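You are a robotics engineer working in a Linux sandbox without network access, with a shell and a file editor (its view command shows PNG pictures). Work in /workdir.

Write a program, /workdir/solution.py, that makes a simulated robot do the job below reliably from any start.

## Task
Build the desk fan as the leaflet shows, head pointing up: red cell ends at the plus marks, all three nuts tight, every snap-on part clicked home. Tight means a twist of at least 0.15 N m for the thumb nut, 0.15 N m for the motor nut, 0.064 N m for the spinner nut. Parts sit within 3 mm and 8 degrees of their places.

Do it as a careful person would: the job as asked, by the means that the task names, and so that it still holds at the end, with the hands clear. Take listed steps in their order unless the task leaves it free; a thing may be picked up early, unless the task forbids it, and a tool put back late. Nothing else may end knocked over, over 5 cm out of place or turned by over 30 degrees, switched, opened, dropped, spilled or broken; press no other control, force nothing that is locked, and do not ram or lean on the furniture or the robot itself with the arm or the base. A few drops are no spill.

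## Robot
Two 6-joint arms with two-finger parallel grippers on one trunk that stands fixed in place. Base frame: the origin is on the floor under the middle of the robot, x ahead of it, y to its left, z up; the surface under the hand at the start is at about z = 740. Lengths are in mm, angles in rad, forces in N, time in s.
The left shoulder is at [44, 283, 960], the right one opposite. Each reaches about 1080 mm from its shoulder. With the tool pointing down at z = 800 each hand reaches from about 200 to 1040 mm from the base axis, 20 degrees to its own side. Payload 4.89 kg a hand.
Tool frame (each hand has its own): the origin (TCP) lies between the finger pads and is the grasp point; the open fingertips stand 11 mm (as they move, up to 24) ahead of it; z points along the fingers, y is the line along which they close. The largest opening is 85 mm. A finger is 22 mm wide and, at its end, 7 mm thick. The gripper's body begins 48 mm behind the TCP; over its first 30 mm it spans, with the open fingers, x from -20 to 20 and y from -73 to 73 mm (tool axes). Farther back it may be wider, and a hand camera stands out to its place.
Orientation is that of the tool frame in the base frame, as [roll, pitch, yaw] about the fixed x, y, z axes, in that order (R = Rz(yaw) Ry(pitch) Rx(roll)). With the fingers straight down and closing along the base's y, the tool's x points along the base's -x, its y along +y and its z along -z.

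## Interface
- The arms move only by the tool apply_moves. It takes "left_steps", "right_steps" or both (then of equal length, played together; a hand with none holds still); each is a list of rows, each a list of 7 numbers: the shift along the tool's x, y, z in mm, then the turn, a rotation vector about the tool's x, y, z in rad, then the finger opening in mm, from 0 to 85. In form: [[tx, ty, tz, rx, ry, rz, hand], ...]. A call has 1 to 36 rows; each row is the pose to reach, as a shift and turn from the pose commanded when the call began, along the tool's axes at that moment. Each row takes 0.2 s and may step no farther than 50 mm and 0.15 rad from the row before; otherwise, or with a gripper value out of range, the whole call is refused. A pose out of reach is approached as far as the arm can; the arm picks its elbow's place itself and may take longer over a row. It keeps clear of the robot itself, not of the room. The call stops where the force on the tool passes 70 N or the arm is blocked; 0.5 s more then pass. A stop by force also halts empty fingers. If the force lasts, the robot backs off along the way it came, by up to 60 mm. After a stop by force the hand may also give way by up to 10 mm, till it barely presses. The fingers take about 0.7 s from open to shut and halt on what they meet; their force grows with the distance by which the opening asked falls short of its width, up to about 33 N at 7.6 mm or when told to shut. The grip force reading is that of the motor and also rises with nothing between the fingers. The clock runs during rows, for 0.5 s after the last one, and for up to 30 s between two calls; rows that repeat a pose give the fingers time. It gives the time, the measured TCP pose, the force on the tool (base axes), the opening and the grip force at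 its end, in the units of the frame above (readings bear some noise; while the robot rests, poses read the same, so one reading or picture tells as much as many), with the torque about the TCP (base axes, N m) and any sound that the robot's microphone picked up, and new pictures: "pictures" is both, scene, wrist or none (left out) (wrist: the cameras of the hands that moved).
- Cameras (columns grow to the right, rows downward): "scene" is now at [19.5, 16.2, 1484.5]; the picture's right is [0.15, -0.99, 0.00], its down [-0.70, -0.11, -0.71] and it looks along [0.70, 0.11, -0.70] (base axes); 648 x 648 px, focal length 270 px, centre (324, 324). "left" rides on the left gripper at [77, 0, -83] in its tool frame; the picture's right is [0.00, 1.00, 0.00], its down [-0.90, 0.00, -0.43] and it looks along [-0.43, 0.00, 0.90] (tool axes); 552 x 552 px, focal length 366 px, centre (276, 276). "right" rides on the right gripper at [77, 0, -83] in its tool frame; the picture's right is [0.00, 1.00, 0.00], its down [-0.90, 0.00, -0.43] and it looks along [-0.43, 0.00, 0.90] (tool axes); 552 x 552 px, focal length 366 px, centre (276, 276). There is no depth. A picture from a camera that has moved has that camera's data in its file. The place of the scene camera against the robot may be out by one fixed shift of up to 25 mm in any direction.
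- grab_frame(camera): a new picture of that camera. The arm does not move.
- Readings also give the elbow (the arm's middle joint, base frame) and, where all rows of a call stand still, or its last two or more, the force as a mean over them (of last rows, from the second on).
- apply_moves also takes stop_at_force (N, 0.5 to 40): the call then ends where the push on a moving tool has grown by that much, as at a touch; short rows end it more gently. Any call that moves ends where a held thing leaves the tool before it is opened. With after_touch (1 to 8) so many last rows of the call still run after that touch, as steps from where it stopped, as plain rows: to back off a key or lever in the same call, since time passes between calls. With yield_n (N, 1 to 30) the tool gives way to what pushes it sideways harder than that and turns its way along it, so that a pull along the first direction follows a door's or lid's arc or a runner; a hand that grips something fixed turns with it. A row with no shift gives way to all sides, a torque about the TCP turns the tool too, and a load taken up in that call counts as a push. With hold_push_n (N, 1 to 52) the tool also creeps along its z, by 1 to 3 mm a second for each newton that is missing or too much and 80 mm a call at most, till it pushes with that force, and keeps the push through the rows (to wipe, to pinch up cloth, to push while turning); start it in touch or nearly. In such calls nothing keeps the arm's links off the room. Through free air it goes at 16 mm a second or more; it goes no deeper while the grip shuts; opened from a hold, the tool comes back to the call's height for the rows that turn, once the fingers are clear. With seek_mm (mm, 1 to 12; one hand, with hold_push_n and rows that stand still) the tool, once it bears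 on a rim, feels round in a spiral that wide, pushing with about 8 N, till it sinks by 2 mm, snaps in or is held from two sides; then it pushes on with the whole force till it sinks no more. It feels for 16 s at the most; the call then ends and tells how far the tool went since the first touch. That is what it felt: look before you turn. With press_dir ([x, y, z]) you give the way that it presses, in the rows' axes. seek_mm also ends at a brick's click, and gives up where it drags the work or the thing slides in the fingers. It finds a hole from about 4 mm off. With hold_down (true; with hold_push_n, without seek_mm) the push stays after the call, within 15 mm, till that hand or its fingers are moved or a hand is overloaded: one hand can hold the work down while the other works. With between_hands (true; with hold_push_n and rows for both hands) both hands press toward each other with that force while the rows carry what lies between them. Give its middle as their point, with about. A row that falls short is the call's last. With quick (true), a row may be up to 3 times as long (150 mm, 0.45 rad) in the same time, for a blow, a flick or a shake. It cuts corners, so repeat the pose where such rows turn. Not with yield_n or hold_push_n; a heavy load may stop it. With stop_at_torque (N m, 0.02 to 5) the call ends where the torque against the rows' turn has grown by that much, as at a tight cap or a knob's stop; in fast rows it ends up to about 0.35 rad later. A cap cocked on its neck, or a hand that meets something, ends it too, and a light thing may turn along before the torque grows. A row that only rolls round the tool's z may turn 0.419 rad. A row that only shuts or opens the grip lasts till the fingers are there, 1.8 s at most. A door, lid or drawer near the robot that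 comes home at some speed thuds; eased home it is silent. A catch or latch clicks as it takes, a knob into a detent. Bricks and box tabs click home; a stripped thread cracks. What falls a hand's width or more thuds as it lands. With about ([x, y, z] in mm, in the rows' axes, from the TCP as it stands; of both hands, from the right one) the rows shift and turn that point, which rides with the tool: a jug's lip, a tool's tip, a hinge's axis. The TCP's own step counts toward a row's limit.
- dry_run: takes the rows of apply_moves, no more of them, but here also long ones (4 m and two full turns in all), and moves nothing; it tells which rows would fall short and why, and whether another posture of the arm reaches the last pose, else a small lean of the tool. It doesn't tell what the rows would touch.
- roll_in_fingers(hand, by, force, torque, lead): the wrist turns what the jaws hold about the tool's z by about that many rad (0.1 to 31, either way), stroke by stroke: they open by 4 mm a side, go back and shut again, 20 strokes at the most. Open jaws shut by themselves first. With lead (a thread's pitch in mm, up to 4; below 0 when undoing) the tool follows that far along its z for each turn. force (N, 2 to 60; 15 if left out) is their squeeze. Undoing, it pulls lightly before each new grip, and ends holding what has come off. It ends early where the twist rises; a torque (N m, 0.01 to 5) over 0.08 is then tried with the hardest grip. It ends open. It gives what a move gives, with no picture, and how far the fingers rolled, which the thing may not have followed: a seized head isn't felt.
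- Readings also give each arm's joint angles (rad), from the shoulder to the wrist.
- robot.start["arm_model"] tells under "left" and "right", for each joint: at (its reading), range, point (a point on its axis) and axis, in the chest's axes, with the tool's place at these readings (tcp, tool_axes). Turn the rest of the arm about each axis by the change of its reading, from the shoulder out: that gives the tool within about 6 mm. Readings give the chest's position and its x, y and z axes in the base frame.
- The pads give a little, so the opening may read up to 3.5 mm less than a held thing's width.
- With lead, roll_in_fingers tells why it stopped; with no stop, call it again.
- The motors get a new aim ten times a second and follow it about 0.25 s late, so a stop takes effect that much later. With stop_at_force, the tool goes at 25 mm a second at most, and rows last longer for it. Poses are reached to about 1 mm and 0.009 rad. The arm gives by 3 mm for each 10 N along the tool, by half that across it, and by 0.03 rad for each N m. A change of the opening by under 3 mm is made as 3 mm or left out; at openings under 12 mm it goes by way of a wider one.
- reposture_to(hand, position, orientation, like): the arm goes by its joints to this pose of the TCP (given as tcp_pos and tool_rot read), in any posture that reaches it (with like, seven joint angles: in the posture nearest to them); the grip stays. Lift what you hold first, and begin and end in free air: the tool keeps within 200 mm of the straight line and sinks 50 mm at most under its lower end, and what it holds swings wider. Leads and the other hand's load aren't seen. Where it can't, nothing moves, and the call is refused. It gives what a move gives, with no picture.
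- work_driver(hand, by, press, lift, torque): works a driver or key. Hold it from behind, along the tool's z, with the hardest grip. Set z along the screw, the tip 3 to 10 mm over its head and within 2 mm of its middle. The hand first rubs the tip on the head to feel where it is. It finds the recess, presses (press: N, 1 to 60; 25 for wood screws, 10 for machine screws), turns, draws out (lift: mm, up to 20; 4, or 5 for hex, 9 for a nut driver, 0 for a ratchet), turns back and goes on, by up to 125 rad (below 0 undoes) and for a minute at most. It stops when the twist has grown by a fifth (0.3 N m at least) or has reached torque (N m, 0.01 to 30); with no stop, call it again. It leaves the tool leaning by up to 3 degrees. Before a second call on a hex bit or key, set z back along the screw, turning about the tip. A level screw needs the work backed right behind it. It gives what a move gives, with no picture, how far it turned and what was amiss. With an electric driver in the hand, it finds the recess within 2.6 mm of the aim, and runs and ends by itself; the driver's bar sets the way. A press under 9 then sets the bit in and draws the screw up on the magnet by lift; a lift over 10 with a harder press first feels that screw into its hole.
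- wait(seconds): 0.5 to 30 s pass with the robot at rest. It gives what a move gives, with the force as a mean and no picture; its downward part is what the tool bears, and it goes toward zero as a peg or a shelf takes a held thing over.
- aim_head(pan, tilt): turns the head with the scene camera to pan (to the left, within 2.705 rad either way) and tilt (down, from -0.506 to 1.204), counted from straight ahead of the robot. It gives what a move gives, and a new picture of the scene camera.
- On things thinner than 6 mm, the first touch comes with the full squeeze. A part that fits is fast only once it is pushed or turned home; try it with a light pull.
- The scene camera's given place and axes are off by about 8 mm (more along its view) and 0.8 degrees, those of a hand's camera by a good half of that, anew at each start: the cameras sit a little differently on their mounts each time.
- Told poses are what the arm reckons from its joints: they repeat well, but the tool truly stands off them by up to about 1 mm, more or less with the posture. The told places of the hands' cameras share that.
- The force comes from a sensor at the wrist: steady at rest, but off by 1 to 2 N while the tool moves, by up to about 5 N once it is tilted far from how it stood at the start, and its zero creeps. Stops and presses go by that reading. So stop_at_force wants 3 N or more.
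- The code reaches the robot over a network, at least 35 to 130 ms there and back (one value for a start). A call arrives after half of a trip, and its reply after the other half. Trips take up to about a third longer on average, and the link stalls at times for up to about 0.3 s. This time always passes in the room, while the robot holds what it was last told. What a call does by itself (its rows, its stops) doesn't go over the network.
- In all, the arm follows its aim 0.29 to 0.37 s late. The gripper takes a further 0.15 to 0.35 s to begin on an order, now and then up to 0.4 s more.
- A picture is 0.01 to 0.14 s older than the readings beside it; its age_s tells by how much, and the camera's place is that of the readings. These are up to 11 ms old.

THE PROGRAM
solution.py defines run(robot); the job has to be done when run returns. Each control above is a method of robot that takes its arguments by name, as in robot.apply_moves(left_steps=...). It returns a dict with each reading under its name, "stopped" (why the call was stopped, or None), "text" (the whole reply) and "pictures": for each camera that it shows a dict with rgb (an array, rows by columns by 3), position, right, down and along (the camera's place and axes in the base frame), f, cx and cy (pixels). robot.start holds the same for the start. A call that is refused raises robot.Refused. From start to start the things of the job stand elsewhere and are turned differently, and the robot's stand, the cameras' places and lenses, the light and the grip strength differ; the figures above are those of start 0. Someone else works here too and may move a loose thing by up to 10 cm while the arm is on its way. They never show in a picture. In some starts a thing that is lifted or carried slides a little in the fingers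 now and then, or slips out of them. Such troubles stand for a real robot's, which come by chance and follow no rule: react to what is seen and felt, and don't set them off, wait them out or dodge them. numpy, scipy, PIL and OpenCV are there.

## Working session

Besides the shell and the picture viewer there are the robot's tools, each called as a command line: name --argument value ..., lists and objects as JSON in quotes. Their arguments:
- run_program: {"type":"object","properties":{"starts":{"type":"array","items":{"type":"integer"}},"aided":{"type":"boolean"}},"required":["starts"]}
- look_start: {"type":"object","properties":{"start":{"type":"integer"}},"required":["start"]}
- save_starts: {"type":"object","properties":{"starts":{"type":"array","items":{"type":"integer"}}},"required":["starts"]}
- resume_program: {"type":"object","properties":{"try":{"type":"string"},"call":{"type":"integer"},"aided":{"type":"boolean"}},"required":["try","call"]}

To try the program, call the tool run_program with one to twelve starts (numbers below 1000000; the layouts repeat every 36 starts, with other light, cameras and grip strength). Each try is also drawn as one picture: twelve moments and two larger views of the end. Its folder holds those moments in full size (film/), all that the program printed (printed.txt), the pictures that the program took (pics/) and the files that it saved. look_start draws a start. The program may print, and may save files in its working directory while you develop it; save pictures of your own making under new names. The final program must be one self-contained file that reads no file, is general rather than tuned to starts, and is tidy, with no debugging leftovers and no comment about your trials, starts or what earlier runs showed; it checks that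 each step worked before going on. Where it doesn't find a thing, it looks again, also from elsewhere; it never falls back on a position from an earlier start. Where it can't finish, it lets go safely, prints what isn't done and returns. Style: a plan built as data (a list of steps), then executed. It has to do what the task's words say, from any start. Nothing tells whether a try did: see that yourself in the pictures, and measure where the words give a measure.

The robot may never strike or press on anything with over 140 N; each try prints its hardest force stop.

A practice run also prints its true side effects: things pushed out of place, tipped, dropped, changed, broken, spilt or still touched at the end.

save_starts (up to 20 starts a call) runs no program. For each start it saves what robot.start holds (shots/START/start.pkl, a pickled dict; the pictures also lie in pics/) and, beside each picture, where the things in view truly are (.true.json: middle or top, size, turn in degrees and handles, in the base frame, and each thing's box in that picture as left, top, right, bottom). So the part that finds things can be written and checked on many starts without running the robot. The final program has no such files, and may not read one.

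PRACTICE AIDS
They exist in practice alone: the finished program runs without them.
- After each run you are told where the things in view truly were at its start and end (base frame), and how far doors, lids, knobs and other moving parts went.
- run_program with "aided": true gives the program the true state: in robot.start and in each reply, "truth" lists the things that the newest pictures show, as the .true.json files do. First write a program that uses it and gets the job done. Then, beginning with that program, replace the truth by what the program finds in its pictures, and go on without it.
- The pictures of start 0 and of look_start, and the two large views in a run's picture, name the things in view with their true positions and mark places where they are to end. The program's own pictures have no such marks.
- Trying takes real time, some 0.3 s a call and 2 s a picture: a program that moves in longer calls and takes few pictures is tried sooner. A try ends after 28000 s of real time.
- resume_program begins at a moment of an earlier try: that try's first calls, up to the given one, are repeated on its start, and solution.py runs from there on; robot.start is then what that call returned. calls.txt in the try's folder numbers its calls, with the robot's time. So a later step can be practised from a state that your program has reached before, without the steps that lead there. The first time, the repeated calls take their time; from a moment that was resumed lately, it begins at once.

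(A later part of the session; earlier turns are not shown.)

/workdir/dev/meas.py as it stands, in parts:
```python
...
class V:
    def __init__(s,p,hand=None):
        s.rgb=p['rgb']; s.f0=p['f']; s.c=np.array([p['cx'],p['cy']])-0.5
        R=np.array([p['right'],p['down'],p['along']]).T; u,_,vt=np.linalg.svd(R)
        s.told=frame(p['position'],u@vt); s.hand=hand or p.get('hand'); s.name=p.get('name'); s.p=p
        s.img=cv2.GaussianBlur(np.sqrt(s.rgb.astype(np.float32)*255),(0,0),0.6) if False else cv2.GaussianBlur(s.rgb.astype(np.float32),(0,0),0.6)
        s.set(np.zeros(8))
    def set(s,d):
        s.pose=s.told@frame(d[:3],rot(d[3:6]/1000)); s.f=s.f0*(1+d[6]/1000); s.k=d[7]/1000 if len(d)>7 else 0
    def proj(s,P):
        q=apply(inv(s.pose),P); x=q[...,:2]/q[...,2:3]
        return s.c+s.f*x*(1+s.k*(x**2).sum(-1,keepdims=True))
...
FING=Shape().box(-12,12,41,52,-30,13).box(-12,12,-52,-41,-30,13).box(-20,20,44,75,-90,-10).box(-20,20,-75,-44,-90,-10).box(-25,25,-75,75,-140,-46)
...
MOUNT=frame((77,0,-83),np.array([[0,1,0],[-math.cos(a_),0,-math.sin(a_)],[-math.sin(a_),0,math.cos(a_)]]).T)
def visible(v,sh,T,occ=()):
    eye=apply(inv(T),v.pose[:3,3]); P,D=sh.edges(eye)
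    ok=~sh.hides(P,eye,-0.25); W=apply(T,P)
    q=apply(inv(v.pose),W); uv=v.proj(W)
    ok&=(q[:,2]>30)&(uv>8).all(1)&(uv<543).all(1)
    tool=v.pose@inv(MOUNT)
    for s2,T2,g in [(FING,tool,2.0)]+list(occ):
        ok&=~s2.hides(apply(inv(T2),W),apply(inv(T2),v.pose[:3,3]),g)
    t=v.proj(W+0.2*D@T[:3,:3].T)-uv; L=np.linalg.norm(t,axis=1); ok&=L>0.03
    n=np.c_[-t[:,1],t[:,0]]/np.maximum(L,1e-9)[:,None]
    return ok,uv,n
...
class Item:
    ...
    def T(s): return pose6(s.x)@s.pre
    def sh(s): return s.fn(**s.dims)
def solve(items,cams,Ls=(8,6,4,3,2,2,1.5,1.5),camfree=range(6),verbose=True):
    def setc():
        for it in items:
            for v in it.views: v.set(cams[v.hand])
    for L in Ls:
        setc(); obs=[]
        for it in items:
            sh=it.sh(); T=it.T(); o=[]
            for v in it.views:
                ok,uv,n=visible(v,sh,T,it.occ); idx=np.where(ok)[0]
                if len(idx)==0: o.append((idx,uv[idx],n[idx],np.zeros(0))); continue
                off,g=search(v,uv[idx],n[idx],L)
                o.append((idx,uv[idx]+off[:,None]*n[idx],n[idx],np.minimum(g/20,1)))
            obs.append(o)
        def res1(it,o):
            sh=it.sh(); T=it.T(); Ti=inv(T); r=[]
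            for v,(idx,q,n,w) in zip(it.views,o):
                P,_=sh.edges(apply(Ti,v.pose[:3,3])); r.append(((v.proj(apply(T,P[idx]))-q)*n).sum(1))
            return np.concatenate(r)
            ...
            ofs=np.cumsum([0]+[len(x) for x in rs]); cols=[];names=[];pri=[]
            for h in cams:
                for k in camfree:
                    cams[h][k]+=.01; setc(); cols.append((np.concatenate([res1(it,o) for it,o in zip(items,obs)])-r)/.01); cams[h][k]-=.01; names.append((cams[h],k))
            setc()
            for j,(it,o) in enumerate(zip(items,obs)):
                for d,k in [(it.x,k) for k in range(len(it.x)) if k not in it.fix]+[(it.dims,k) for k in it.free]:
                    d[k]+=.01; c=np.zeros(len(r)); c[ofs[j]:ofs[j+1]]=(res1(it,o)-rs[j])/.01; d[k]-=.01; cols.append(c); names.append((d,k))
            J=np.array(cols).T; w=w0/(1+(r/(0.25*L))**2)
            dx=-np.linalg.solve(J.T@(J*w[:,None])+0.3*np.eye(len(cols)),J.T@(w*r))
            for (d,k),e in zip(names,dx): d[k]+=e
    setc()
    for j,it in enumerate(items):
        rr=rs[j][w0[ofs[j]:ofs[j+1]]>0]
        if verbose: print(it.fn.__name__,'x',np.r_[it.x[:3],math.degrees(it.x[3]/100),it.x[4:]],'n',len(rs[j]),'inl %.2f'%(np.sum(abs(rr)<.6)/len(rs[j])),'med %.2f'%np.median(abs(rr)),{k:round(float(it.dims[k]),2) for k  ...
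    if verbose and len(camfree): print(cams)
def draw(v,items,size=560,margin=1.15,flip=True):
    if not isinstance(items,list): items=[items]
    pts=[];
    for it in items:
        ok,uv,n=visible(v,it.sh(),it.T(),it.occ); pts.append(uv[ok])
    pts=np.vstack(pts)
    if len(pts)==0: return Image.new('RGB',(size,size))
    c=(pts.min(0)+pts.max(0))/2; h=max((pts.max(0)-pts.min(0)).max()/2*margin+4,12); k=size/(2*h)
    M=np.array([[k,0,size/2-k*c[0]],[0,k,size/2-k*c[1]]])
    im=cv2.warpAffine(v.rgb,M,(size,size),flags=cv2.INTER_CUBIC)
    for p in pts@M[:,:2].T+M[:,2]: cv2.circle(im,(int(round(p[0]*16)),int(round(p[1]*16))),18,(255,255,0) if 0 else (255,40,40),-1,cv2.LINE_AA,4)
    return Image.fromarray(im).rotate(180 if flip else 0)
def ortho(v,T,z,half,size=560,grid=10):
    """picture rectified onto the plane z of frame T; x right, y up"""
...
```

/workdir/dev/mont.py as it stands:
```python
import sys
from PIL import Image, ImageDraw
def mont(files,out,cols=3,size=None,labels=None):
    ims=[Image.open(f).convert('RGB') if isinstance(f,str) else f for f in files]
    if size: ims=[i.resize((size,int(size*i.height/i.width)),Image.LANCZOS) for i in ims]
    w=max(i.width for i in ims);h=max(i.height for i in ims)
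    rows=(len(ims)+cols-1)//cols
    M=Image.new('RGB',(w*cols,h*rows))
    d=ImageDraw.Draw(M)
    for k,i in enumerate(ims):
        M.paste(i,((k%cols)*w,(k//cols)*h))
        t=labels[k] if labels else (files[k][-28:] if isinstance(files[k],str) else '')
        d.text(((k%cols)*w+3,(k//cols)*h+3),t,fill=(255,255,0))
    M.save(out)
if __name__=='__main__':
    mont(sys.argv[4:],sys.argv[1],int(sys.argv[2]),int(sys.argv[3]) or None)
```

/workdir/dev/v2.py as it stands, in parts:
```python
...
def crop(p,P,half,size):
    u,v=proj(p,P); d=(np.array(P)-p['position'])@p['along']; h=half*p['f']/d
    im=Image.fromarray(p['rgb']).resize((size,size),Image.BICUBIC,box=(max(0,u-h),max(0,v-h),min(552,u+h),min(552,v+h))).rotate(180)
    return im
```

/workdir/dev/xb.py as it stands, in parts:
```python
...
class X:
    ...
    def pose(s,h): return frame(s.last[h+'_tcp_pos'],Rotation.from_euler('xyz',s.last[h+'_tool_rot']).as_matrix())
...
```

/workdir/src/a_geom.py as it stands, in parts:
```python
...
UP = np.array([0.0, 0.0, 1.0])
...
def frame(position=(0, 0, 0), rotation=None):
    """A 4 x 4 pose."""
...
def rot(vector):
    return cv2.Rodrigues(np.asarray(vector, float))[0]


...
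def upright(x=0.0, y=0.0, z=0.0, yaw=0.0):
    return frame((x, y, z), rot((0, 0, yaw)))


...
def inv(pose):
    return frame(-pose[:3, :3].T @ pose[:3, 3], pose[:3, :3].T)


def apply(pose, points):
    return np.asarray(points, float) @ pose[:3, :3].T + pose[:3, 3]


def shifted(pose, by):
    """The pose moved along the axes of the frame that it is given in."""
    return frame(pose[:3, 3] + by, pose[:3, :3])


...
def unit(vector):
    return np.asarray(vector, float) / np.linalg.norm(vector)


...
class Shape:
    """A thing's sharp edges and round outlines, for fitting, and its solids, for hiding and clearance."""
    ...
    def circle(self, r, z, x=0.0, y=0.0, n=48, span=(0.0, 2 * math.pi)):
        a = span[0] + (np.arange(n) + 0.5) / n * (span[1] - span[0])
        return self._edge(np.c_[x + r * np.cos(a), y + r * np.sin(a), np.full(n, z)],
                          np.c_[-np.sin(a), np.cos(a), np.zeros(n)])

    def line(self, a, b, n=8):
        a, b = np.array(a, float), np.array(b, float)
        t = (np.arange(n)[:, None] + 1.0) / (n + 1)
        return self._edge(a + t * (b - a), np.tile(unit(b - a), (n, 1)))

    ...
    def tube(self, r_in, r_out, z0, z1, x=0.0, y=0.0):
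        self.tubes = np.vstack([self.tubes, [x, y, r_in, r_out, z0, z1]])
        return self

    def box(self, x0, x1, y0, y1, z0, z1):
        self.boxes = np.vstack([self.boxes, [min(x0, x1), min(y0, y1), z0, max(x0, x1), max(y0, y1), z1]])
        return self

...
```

```bash
cd /workdir; cut -c1-170 runs/004_start3/printed.txt | head -28; python3 - <<'E'
import sys; sys.path.insert(0,'dev')
from meas import *
S=pickle.load(open('runs/004_start3/shots.pkl','rb'))
print([(i,p['name']) for i,p in enumerate(S)])
ims=[Image.fromarray(S[i]['rgb']).rotate(180) for i in (0,1,2,3,9,15,4,10,16)]
mont(ims,'view/a.png',3,size=450)
E
```

```text
85 (85.3, 0.0)
 t 23.0 p [560.1, 60.3, 1000.5] F [0.1, 0.0, 0.0] T [0.01, 0.01, 0.0] w 85.3 0.0 []
70 (70.6, 0.1)
 t 25.7 p [560.1, 60.3, 1000.5] F [-0.1, 0.0, 0.3] T [0.01, -0.02, 0.0] w 70.6 0.1 []
55 (55.1, 0.2)
 t 28.4 p [560.1, 60.3, 1000.5] F [-0.1, 0.0, 0.2] T [0.01, -0.02, 0.0] w 55.1 0.0 []
40 (40.3, 0.1)
 t 31.1 p [560.1, 60.3, 1000.5] F [-0.2, -0.3, 0.4] T [0.05, -0.04, 0.0] w 40.3 0.1 []
25 (25.2, 0.1)
 t 33.6 p [560.1, 60.3, 1000.5] F [-0.1, 0.0, 0.2] T [0.01, -0.03, 0.01] w 25.2 0.1 []
12 (12.2, 0.1)
 t 36.1 p [560.1, 60.3, 1000.5] F [-0.3, -0.2, 0.2] T [0.04, -0.06, 0.01] w 12.2 0.1 []
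0 (0.0, 22.9)
 t 38.8 p [560.1, 60.3, 1000.5] F [-0.1, -0.2, 0.1] T [0.04, -0.02, 0.01] w 0.0 23.1 []
knob t 55.7 p [940.9, 296.6, 769.3] F [-0.2, 0.0, 1.7] T [0.0, -0.03, -0.01] w 23.8 31.6 []
 t 80.7 p [559.7, 59.7, 1000.2] F [0.3, -0.2, -0.1] T [0.04, 0.04, -0.01] w 23.8 31.3 []
stopped: stopped in row 1 (left hand): the force on the tool changed by as much as was asked; the commanded pose now lies on the row's line, as far along as the tool got 
cap t 105.3 p [876.3, 204.8, 772.6] F [0.0, -0.3, 0.3] T [0.03, -0.02, 0.0] w 0.0 25.5 []
 t 129.4 p [560.4, 60.4, 999.6] F [0.2, -0.1, -0.3] T [0.02, 0.02, -0.01] w 0.0 25.7 []
deck t 153.8 p [648.2, 215.9, 769.0] F [-0.1, -0.2, -0.1] T [0.04, -0.03, 0.0] w 43.2 31.9 []
 t 176.7 p [559.8, 59.5, 999.7] F [-0.1, -0.2, -0.5] T [0.03, -0.02, -0.01] w 43.2 31.9 []
stopped: stopped in row 1 (left hand): the force on the tool changed by as much as was asked; the commanded pose now lies on the row's line, as far along as the tool got 
plug t 201.6 p [845.1, -34.2, 772.1] F [-0.5, 0.4, 0.7] T [-0.04, -0.07, -0.01] w 38.2 31.8 []
 t 224.9 p [558.8, 59.6, 1000.8] F [0.2, 0.3, -0.3] T [-0.02, 0.04, -0.02] w 38.2 31.6 []
snut t 249.7 p [655.0, -331.7, 768.9] F [-0.4, 1.0, -0.3] T [-0.14, -0.06, 0.01] w 24.8 32.4 []
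 t 273.7 p [559.0, 60.0, 1000.1] F [-0.4, -0.4, 0.2] T [0.06, -0.07, -0.01] w 24.8 31.5 []
stopped: stopped in row 1 (right hand): the force on the tool changed by as much as was asked; the commanded pose now lies on the row's line, as far along as the tool got
mnut t 298.9 p [833.9, -118.3, 767.2] F [-0.3, 1.2, 0.1] T [-0.16, -0.06, 0.01] w 49.0 31.5 []
[(0, 'hand'), (1, 'hand'), (2, 'hand'), (3, 'fing'), (4, 'own'), (5, 'fing'), (6, 'own'), (7, 'fing'), (8, 'own'), (9, 'fing'), (10, 'own'), (11, 'fing'), (12, 'own'), (13, 'fing'), (14, 'own'), (15, 'fing'), (16, 'own'), (17, 'knob_pre'), (18, 'knob_own'), (19, 'knob'), (20, 'knob'), (21, 'knob'), (22, 'cap_pre'), (23, 'cap_own'), (24, 'cap'), (25, 'cap'), (26, 'cap'), (27, 'deck_pre'), (28, 'deck_own'), (29, 'deck'), (30, 'deck'), (31, 'deck'), (32, 'plug_pre'), (33, 'plug_own'), (34, 'plug'), (35, 'plug'), (36, 'plug'), (37, 'snut_pre'), (38, 'snut_own'), (39, 'snut'), (40, 'snut'), (41, 'snut'), (42, 'mnut_pre'), (43, 'mnut_own'), (44, 'mnut'), (45, 'mnut'), (46, 'mnut'), (47, 'tnut_pre'), (48, 'tnut_own'), (49, 'tnut'), (50, 'tnut'), (51, 'tnut'), (52, 'dguard_pre'), (53, 'dguard_own'), (54, 'dguard'), (55, 'dguard'), (56, 'dguard'), (57, 'motor_pre'), (58, 'motor_own'), (59, 'motor'), (60, 'motor'), (61, 'motor'), (62, 'base_pre'), (63, 'base_own'), (64, 'base'), (65, 'base'), (66, 'base'), (67, 'yoke_pre'), (68, 'yoke_own'), (69, 'yoke'), (70, 'yoke'), (71, 'yoke')]
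```

View /workdir/view/a.png

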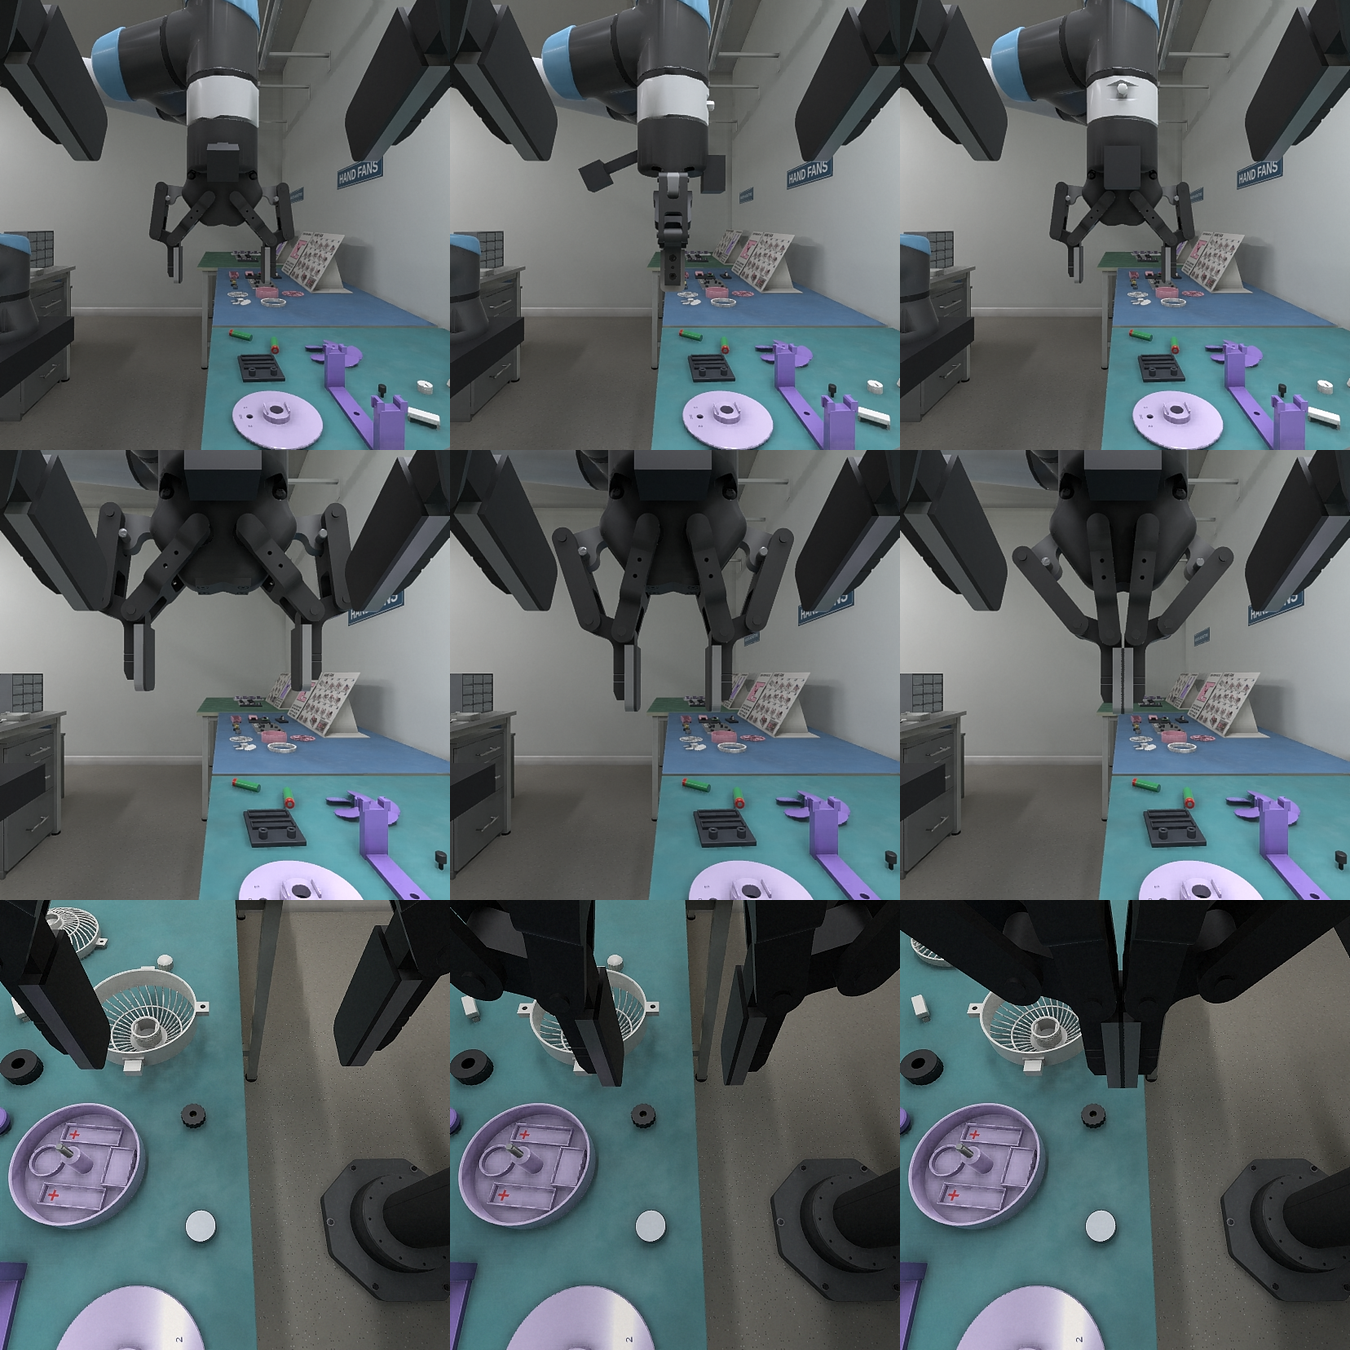

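```bash
cd /workdir; python3 - <<'E'
import sys; sys.path.insert(0,'dev')
from meas import *
S=pickle.load(open('runs/004_start3/shots.pkl','rb'))
def c(i,h,size=330,cy=276): return Image.fromarray(S[i]['rgb']).crop((276-h,cy-h,276+h,cy+h)).rotate(180).resize((size,size),Image.BICUBIC)
ims=[c(19,50),c(21,50),c(34,70),c(36,70),c(39,50),c(41,50),c(44,75),c(46,75),c(49,55),c(51,55),c(29,150),c(31,150),c(54,190),c(56,190),c(59,100),c(61,100),c(64,160),c(66,160),c(69,200,cy=300),c(71,200)]
mont(ims,'view/a.png',5)
E
```

```text
(no output)
```

View /workdir/view/a.png

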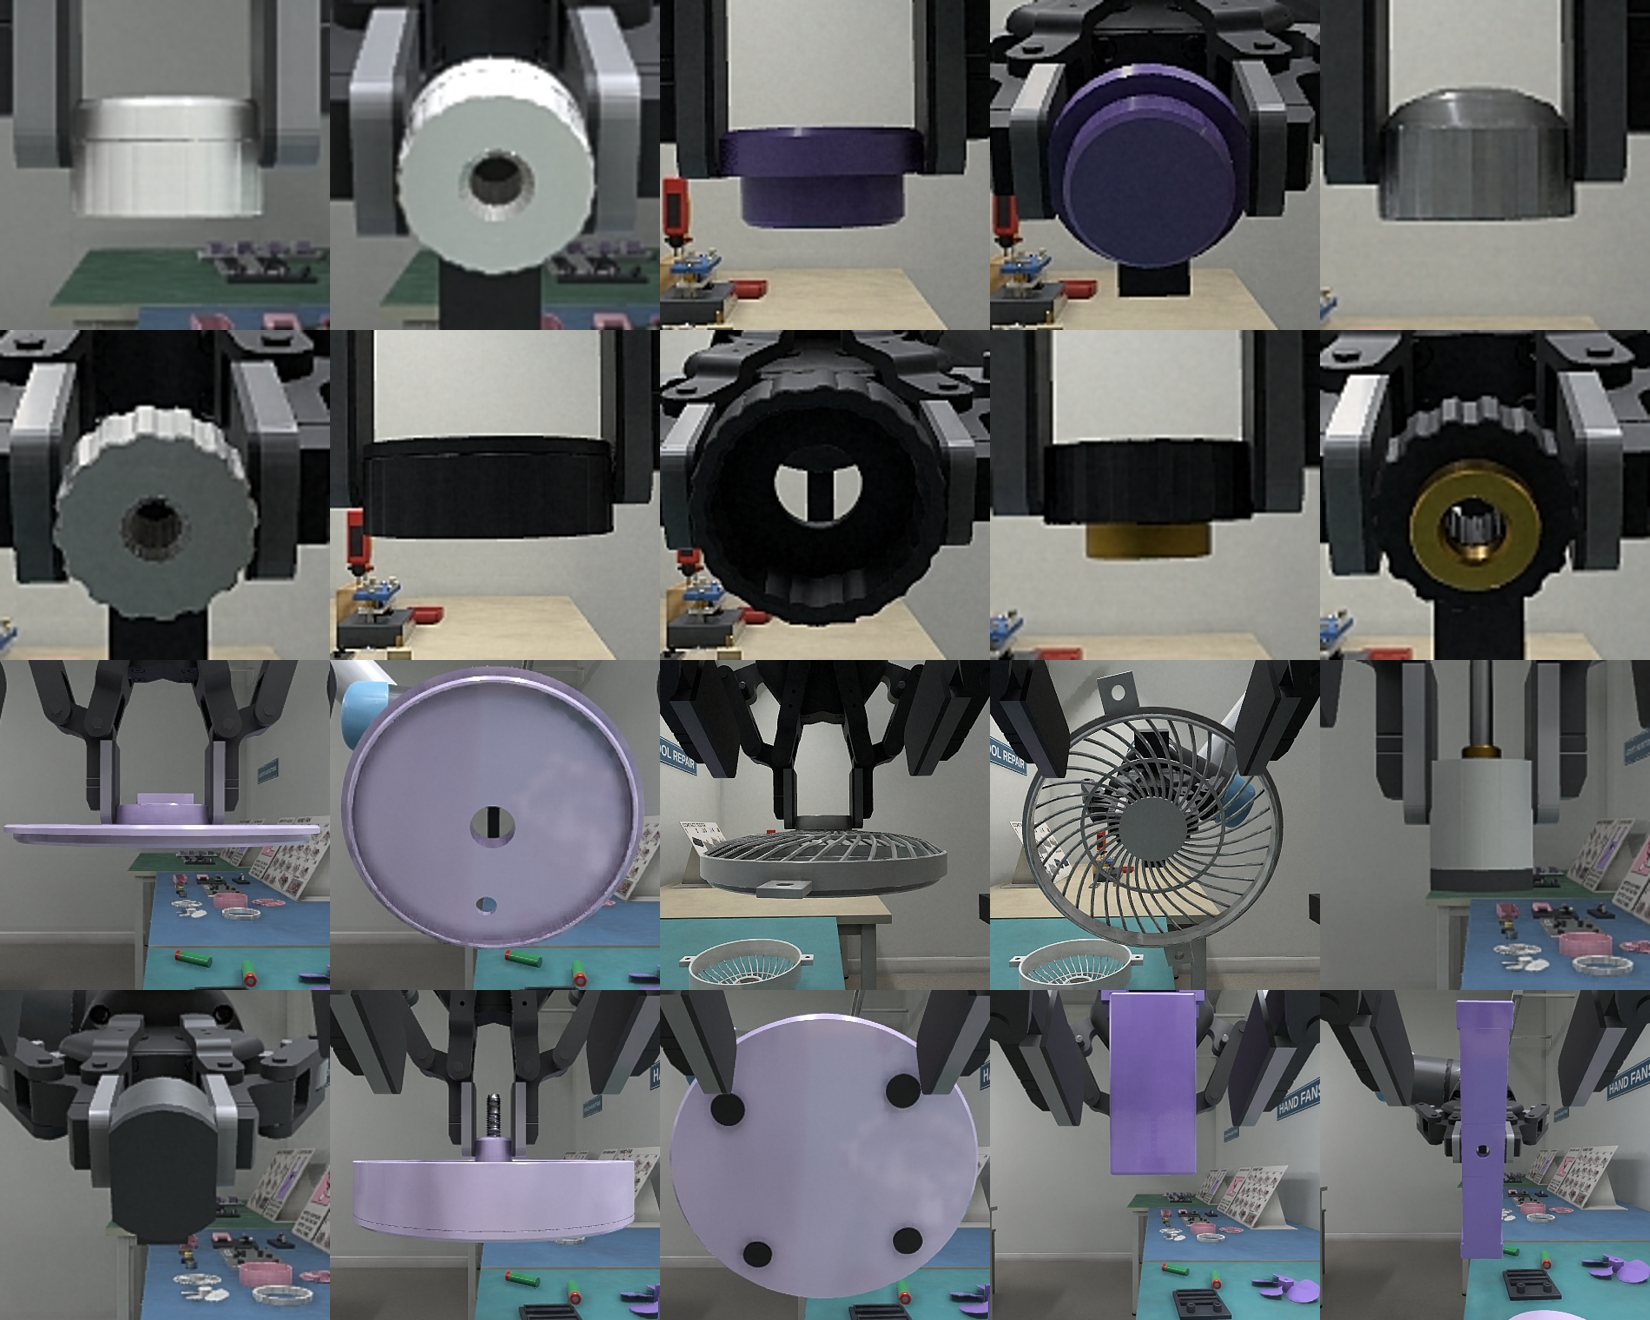

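```bash
cd /workdir
python3 - <<'E'
import sys; sys.path.insert(0,'dev')
from meas import *
S=pickle.load(open('runs/004_start3/shots.pkl','rb'))
def c(i,box,k): 
    im=Image.fromarray(S[i]['rgb']).rotate(180).crop(box); a=np.array(im.resize((im.width*k,im.height*k),Image.BICUBIC))/255.
    return Image.fromarray((a**0.6*255).astype(np.uint8))
mont([c(4,(0,30,190,220),3),c(10,(90,50,280,240),3),c(16,(180,60,370,250),3),c(3,(110,150,300,340),3),c(22,(0,30,190,220),3),c(32,(50,40,240,230),3)],'view/a.png',3)
E
```

```text
(no output)
```

View /workdir/view/a.png

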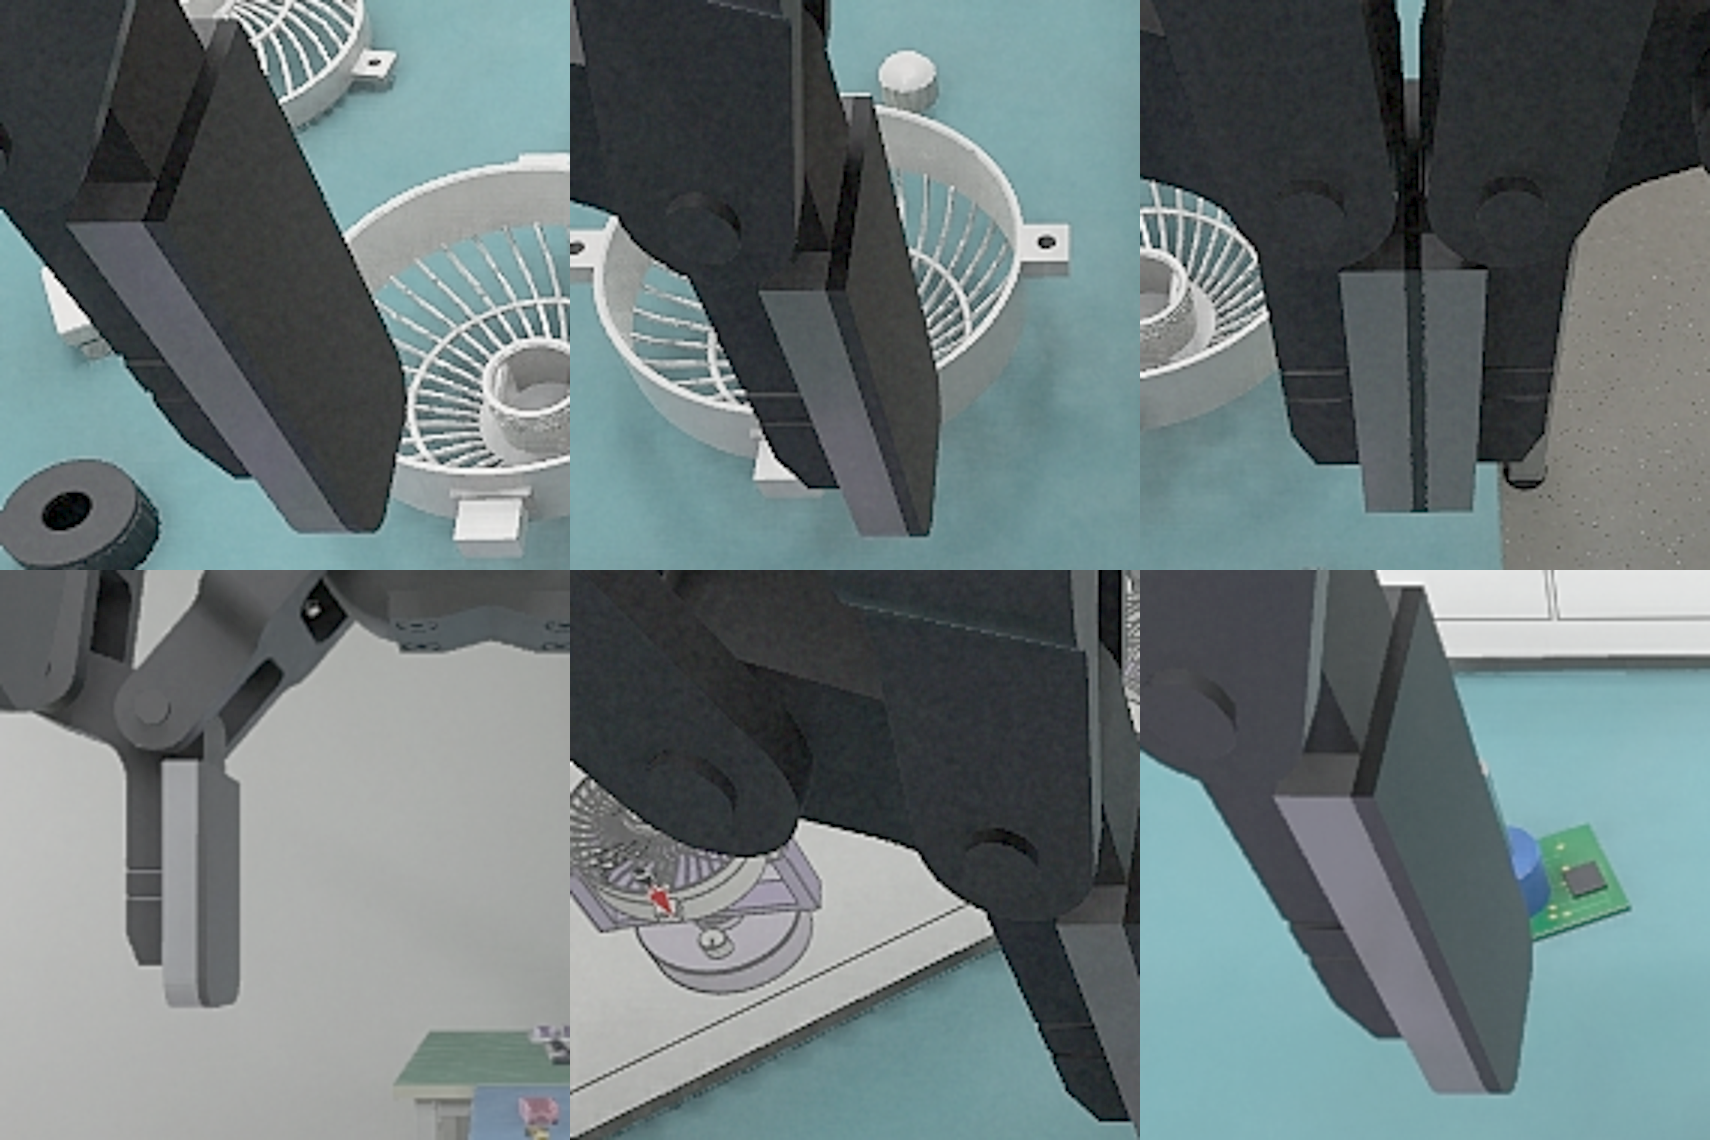

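```bash
cd /workdir; python3 - <<'E'
s=open('dev/meas.py').read()
s=s.replace("        s.set(np.zeros(8))\n","        s.dp=np.zeros(3); s.own=False; s.set(np.zeros(8))\n")
s=s.replace("s.pose=s.told@frame(d[:3],rot(d[3:6]/1000));","s.pose=shifted(s.told@frame(d[:3],rot(d[3:6]/1000)),s.dp);")
s=s.replace("    tool=v.pose@inv(MOUNT)\n    for s2,T2,g in [(FING,tool,2.0)]+list(occ):","    tool=v.told@inv(MOUNT); w=v.p.get('widths',{}).get(v.hand,85)\n    for s2,T2,g in ([] if v.own else [(fing(w),tool,1.5)])+list(occ):")
s=s.replace("def visible(","""def tipz(w): return 11+math.sqrt(57.49**2-(w/2-5.5)**2)-44
def fing(w):
    t=tipz(w); s=Shape().box(-25,25,-45,45,-140,-46)
    for g in(1,-1): s.box(-11,11,g*w/2,g*(w/2+7),t-38,t).box(-7,7,g*w/2,g*(w/2+13),t-45,t-5).box(-19,19,g*(w/2+.5),g*(w/2+16),t-80,t-39).box(-15,15,g*(w/2+10),g*(w/2+40),t-90,t-45)
    return s
def visible(""")
s=s.replace("def sh(s): return s.fn(**s.dims)","def sh(s,v=None): return s.fn(v,**s.dims) if s.fn.__code__.co_varnames[0]=='v' else s.fn(**s.dims)\n    def pv(s): return s.fn.__code__.co_varnames[0]=='v'")
s=s.replace("""            sh=it.sh(); T=it.T(); o=[]
            for v in it.views:
""","""            sh=None if it.pv() else it.sh(); T=it.T(); o=[]
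            for v in it.views:
                if it.pv(): sh=it.sh(v)
""")
s=s.replace("""            sh=it.sh(); T=it.T(); Ti=inv(T); r=[]
            for v,(idx,q,n,w) in zip(it.views,o):
""","""            sh=None if it.pv() else it.sh(); T=it.T(); Ti=inv(T); r=[]
            for v,(idx,q,n,w) in zip(it.views,o):
                if it.pv(): sh=it.sh(v)
""")
s=s.replace("visible(v,it.sh(),it.T(),it.occ)","visible(v,it.sh(v),it.T(),it.occ)")
s=s.replace("camfree=range(6),verbose=True):","camfree=range(6),verbose=True,sig=0):")
s=s.replace("""            J=np.array(cols).T; w=w0/(1+(r/(0.25*L))**2)
            dx=-np.linalg.solve(J.T@(J*w[:,None])+0.3*np.eye(len(cols)),J.T@(w*r))
""","""            pw=[0]*len(cols)
            if sig:
                vs={id(v):v for it in items for v in it.views if not v.own}
                own=np.concatenate([np.full(len(x[0]),id(v)) for it,o in zip(items,obs) for v,x in zip(it.views,o)])
                for k in range(3):
                    for v in vs.values(): v.dp[k]+=.01
                    setc(); c=(np.concatenate([res1(it,o) for it,o in zip(items,obs)])-r)/.01
                    for v in vs.values(): v.dp[k]-=.01; cols.append(c*(own==id(v))); names.append((v.dp,k)); pw.append(1/sig**2)
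                setc()
            J=np.array(cols).T; w=w0/(1+(r/(0.25*L))**2); pw=np.array(pw); cur=np.array([d[k] for d,k in names])
            dx=-np.linalg.solve(J.T@(J*w[:,None])+np.diag(pw+0.1),J.T@(w*r)+pw*cur)
""")
s+='''
def ownview(p):
    v=V(p); v.own=True; v.told=inv(p['tools'][p['hand']])@v.told; v.w=p['widths'][p['hand']]; v.set(np.zeros(8)); return v
def inview(Vs,P,r=230,dmax=300):
    return [v for v in Vs if np.abs(v.proj(np.array(P,float))-276).max()<r and 0<apply(inv(v.pose),np.array(P,float))[2]<dmax]
'''
open('dev/meas.py','w').write(s)
E
cat > dev/m2.py <<'E'
from meas import *
S3=pickle.load(open('runs/003_start3/shots.pkl','rb')); S4=pickle.load(open('runs/004_start3/shots.pkl','rb'))
Vs=[V(p,'left' if i<33 else 'right') for i,p in enumerate(S3)]
O=[ownview(p) for p in S4 if p['name']=='own' or p['name'].endswith('_pre') or p['name'] in('fing',)][:]
O=[v for v in O if v.w>5]
print([(v.hand[0],v.w) for v in O])
def pads(v,e,t,hw,Lp,cz,k,zt):
    w=v.w; z=11+k*(tipz(w)-11); s=Shape()
    for g in(1,-1):
        y=g*(w/2+e); yo=g*(w/2+t)
        s.line((-hw,y,z-Lp),(-hw,y,z-5),12).line((-6,y,z+zt),(6,y,z+zt),6).line((10.4,y,z-cz),(10.4,yo,z-cz),5).line((hw,g*(w/2+1.5),z-Lp),(hw,yo,z-Lp),4).line((hw,yo,z-Lp),(hw,yo,z-5),12)
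    return s
def deck(r,h,hr,hh,kx,ky,kr):
    return Shape().circle(r,h,n=90).tube(0,r,0,h).tube(hr,21,0,hh).circle(hr,hh).circle(kr,h,kx,ky,n=24)
def ring(ro,ri,h): return Shape().circle(ro,h).circle(ri,h).tube(ri,ro,0,h)
def disc(r,h): return Shape().circle(r,h).tube(0,r,0,h)
cams={'left':np.array([-1.2,0.2,7,-5,2.3,14.4,0,0]),'right':np.array([.9,.9,13.7,7.9,-7.5,1.1,0,0])}
its=[Item(pads,dict(e=0,t=6.5,hw=11,Lp=37.5,cz=1.8,k=1,zt=0),[0,0,0,0],O,[],fix=[0,1,2,3]),
Item(deck,dict(r=69,h=7,hr=10.6,hh=15.5,kx=0,ky=-43,kr=5.4),[648,216,740,-86],inview(Vs,[648,216,750]),['r','h','hr','hh','ky','kr'],fix=[2]),
Item(disc,dict(r=15,h=20),[585,93,740,0],inview(Vs,[585,93,750]),['r','h'],fix=[2,3]),
Item(ring,dict(ro=24,ri=9,h=17),[834,-118,740,0],inview(Vs,[834,-118,750]),['ro','ri','h'],fix=[2,3]),
Item(disc,dict(r=11,h=17),[845,-34,740,0],inview(Vs,[845,-34,750]),['r','h'],fix=[2,3]),
]
solve(its,cams,Ls=(6,4,3),sig=.4)
its[0].free=['e','t','Lp','cz','k']
solve(its,cams,Ls=(3,2,2,1.5,1.5),sig=.4)
print(np.array([v.dp for it in its[1:] for v in it.views]).std(0))
mont([draw(v,its[0],500) for v in (O[1],O[5],O[9],O[0],O[-6],O[-5])],'view/a.png',3)
E
python3 dev/m2.py
```

```text
[('r', 85.3), ('l', 85.3), ('r', 85.3), ('l', 70.6), ('r', 85.3), ('l', 55.1), ('r', 85.3), ('l', 40.3), ('r', 85.3), ('l', 25.2), ('r', 85.3), ('l', 12.2), ('r', 85.3), ('l', 44.3), ('l', 36.4), ('l', 61.9), ('r', 60.5), ('r', 45.4), ('r', 68.0), ('r', 49.0), ('r', 54.7), ('l', 44.3), ('l', 40.0), ('l', 43.9)]
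pads x [0. 0. 0. 0.] n 1851 inl 0.50 med 0.59 {}
deck x [648.18  215.805 740.    -85.898] n 903 inl 0.87 med 0.25 {'r': 69.55, 'h': 5.67, 'hr': 10.69, 'hh': 14.81, 'ky': -43.02, 'kr': 5.35}
disc x [585.504  92.884 740.      0.   ] n 177 inl 0.94 med 0.11 {'r': 14.89, 'h': 19.62}
ring x [ 834.805 -117.958  740.       0.   ] n 600 inl 0.84 med 0.30 {'ro': 24.07, 'ri': 9.06, 'h': 16.73}
disc x [844.754 -33.431 740.      0.   ] n 436 inl 0.95 med 0.14 {'r': 11.07, 'h': 16.66}
{'left': array([-0.816,  0.004,  7.428, -4.35 ,  0.362, 13.808,  0.   ,  0.   ]), 'right': array([ 0.988,  0.59 , 13.693,  5.121, -7.737, -7.303,  0.   ,  0.   ])}
pads x [0. 0. 0. 0.] n 1851 inl 0.75 med 0.19 {'e': 0.1, 't': 6.74, 'Lp': 37.28, 'cz': 2.46, 'k': 0.98}
deck x [648.19  216.101 740.    -85.868] n 902 inl 0.85 med 0.20 {'r': 69.43, 'h': 6.27, 'hr': 10.68, 'hh': 15.23, 'ky': -43.05, 'kr': 5.35}
disc x [585.36   92.625 740.      0.   ] n 178 inl 0.99 med 0.09 {'r': 14.95, 'h': 19.72}
ring x [ 834.929 -118.163  740.       0.   ] n 593 inl 0.83 med 0.28 {'ro': 24.08, 'ri': 9.09, 'h': 16.94}
disc x [844.691 -33.508 740.      0.   ] n 439 inl 0.95 med 0.14 {'r': 11.08, 'h': 16.82}
{'left': array([-0.98 , -0.328,  6.977, -6.554,  1.46 , 13.336,  0.   ,  0.   ]), 'right': array([ 0.857,  0.439, 13.454,  4.204, -6.894, -9.627,  0.   ,  0.   ])}
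[0.243 0.268 0.298]
```

View /workdir/view/a.png

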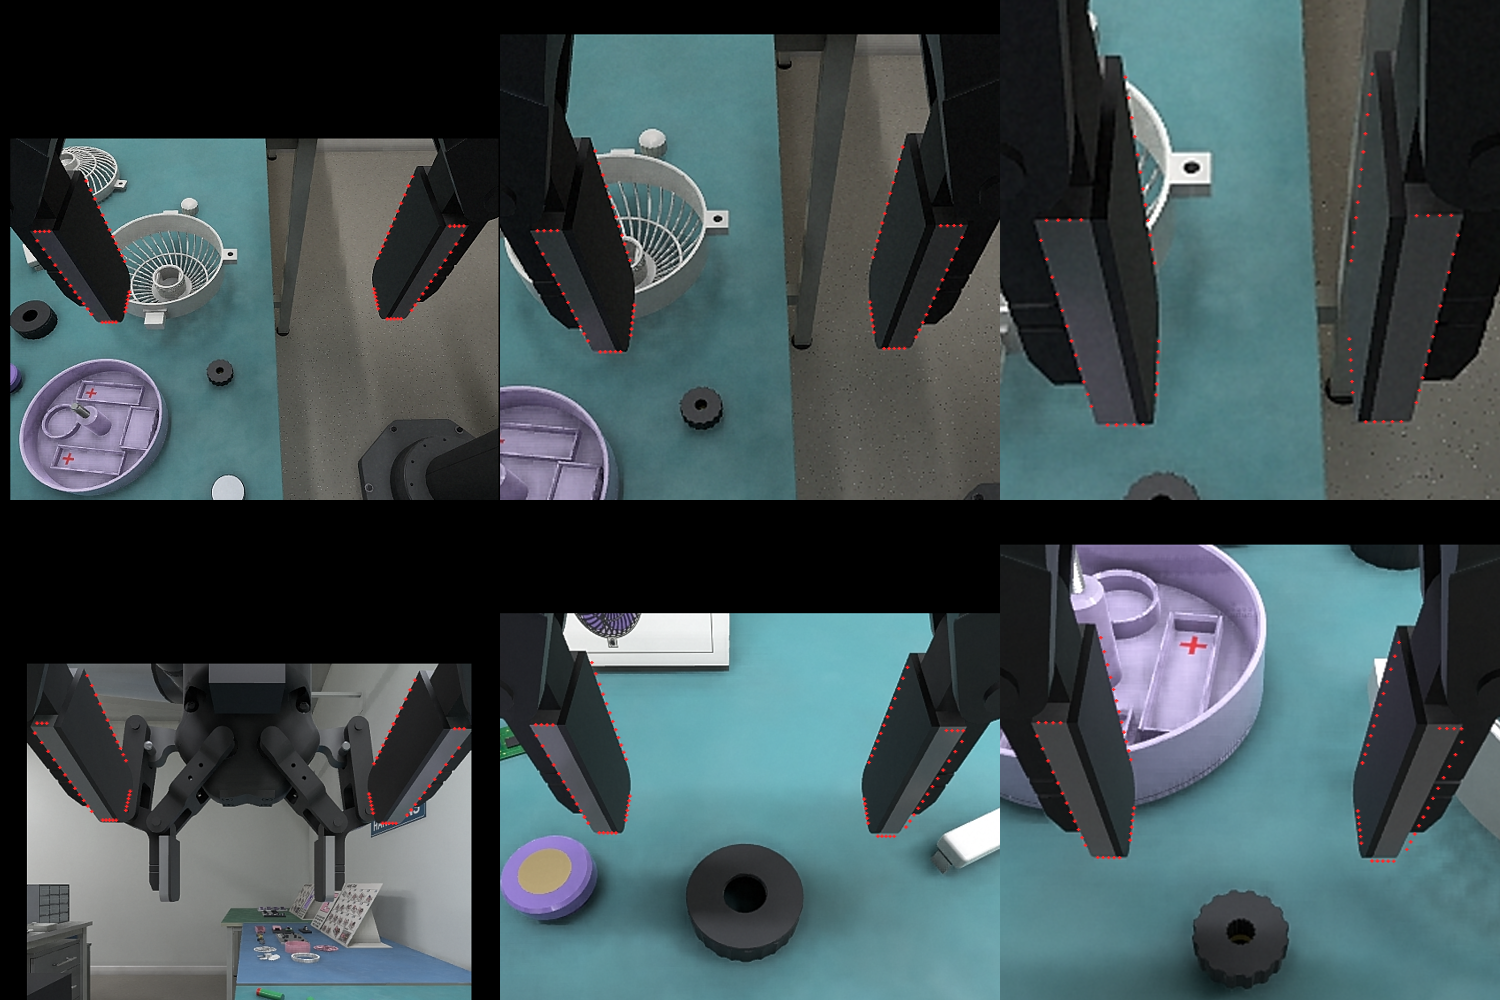

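```bash
cd /workdir; cat > dev/m3.py <<'E'
from meas import *
S3=pickle.load(open('runs/003_start3/shots.pkl','rb')); S4=pickle.load(open('runs/004_start3/shots.pkl','rb'))
O=[ownview(p) for p in S4]
def pad(v,a,b,za,zb,e=0.1,t=6.74,hw=11,Lp=37.3,cz=2.4):
    w=v.w; s=Shape()
    for g,dy,dz in((1,a,za),(-1,b,zb)):
        z=tipz(w)+dz; y=g*(w/2+e)+dy; yo=g*(w/2+t)+dy
        s.line((-hw,y,z-Lp),(-hw,y,z-5),12).line((-6,y,z),(6,y,z),6).line((10.4,y,z-cz),(10.4,yo,z-cz),5).line((hw,y+g*1.4,z-Lp),(hw,yo,z-Lp),4).line((hw,yo,z-Lp),(hw,yo,z-5),12)
    return s
cams={'left':np.array([-0.98,-.33,7,-6.5,1.5,13.3,0,0]),'right':np.array([.9,.5,13.5,5.5,-7.5,1.1,0,0])}
for i,v in enumerate(O):
    if v.name=='fing' and i>3 or v.name in('knob','deck','plug','snut','mnut','tnut','dguard','motor','base','yoke','cap','hand') and i%15!=4: continue
    it=Item(pad,dict(a=0,b=0,za=0,zb=0),[0,0,0,0],[v],['a','b','za','zb'],fix=[0,1,2,3])
    solve([it],cams,Ls=(6,4,3,2,1.5),camfree=[],verbose=False); d=it.dims
    print(i,v.hand[0],v.name,v.w,'mid %.2f dw %.2f z %.2f %.2f'%((d['a']+d['b'])/2,d['a']-d['b'],d['za'],d['zb']))
E
python3 dev/m3.py
```

```text
3 r fing 85.3 mid -0.75 dw -0.00 z 0.48 0.71
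4 l own 85.3 mid 0.06 dw 0.03 z -0.13 -0.07
6 l own 70.6 mid 0.06 dw -0.27 z -0.09 -0.04
8 l own 55.1 mid 0.06 dw 0.19 z -0.22 -0.24
10 l own 40.3 mid 0.06 dw -0.01 z -0.22 -0.27
12 l own 25.2 mid 0.06 dw 0.08 z -0.32 -0.30
14 l own 12.2 mid 0.05 dw 0.05 z -0.29 -0.27
16 l own 0.0 mid -0.76 dw -0.43 z -0.35 -0.40
17 l knob_pre 44.3 mid -0.31 dw 0.19 z -0.03 -0.17
18 l knob_own 23.8 mid -0.57 dw -1.67 z -0.23 -0.32
19 r knob 85.3 mid -0.86 dw -0.27 z 0.26 0.56
22 l cap_pre 36.4 mid -0.05 dw -0.08 z 0.08 0.15
23 l cap_own 0.0 mid -0.92 dw -0.52 z -0.57 -0.63
27 l deck_pre 61.9 mid -0.00 dw 0.01 z -0.11 -0.15
28 l deck_own 43.2 mid -0.18 dw -0.74 z 0.20 0.04
32 r plug_pre 60.5 mid -0.08 dw -0.76 z -0.42 -0.36
33 r plug_own 38.2 mid 0.31 dw -2.36 z -0.91 -0.90
34 l plug 62.3 mid 0.39 dw -0.06 z 0.36 0.53
37 r snut_pre 45.4 mid 0.10 dw -0.43 z -0.56 -0.56
38 r snut_own 24.8 mid 0.26 dw -1.11 z -0.64 -0.69
42 r mnut_pre 68.0 mid -0.12 dw -0.49 z -0.52 -0.40
43 r mnut_own 49.0 mid 0.11 dw -1.75 z -0.51 -0.47
47 r tnut_pre 49.0 mid 0.10 dw -0.94 z -0.47 -0.52
48 r tnut_own 29.9 mid 0.39 dw -1.39 z -0.73 -0.81
49 l tnut 62.3 mid 0.36 dw 0.01 z 0.07 0.44
52 r dguard_pre 54.7 mid -0.14 dw -0.33 z -0.72 -0.56
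53 r dguard_own 36.7 mid 0.19 dw -1.44 z -0.93 -0.88
57 l motor_pre 44.3 mid -0.33 dw 0.05 z -0.05 -0.14
58 l motor_own 24.1 mid -0.31 dw -1.04 z -0.12 -0.21
62 l base_pre 40.0 mid -0.03 dw 0.01 z -0.13 -0.33
63 l base_own 20.2 mid -0.27 dw -1.31 z -0.11 -0.18
64 r base 54.7 mid -0.59 dw 0.04 z 0.27 0.48
67 l yoke_pre 43.9 mid -0.02 dw -0.07 z -0.10 -0.05
68 l yoke_own 29.9 mid 0.19 dw -0.25 z -0.27 -0.22
```

```bash
cd /workdir; cat > dev/data3.py <<'E'
from meas import *
S3=pickle.load(open('/workdir/runs/003_start3/shots.pkl','rb')); S4=pickle.load(open('/workdir/runs/004_start3/shots.pkl','rb'))
cams={'left':np.array([-0.98,-.33,7,-6.5,1.5,13.3,0,0]),'right':np.array([.9,.5,13.7,5.5,-7.5,1.1,0,0])}
Vs=[V(p,'left' if i<33 else 'right') for i,p in enumerate(S3)]; V4=[V(p) for p in S4]
for v in Vs+V4: v.set(cams[v.hand])
vs=lambda n:[v for v in Vs if v.name==n]
R=math.radians
def side(i,half,size=500,grid=10,dz=0):
    """side picture i of run 4 rectified on the plane through the holding TCP, facing the camera"""
    v=V4[i]; h='left' if v.hand=='right' else 'right'; T=v.p['tools'][h]
    n=v.pose[:3,3]-T[:3,3]; n[2]=0; n=unit(n); F=frame(T[:3,3]+[0,0,dz],np.array([np.cross(UP,n),UP,n]).T)
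    return ortho(v,F,0,half,size,grid)
E
cat > dev/m4.py <<'E'
from data3 import *
mont([ortho(Vs[0],upright(723.2,22.2,740,R(-96)),10,75,750),ortho(Vs[36],upright(668,-173,740,R(-90)),58,100,750),ortho(Vs[6],upright(777,219,740,R(-88)),82,100,750),side(0,160,750,20,60)],'view/a.png',2)
E
python3 dev/m4.py
```

```text
(no output)
```

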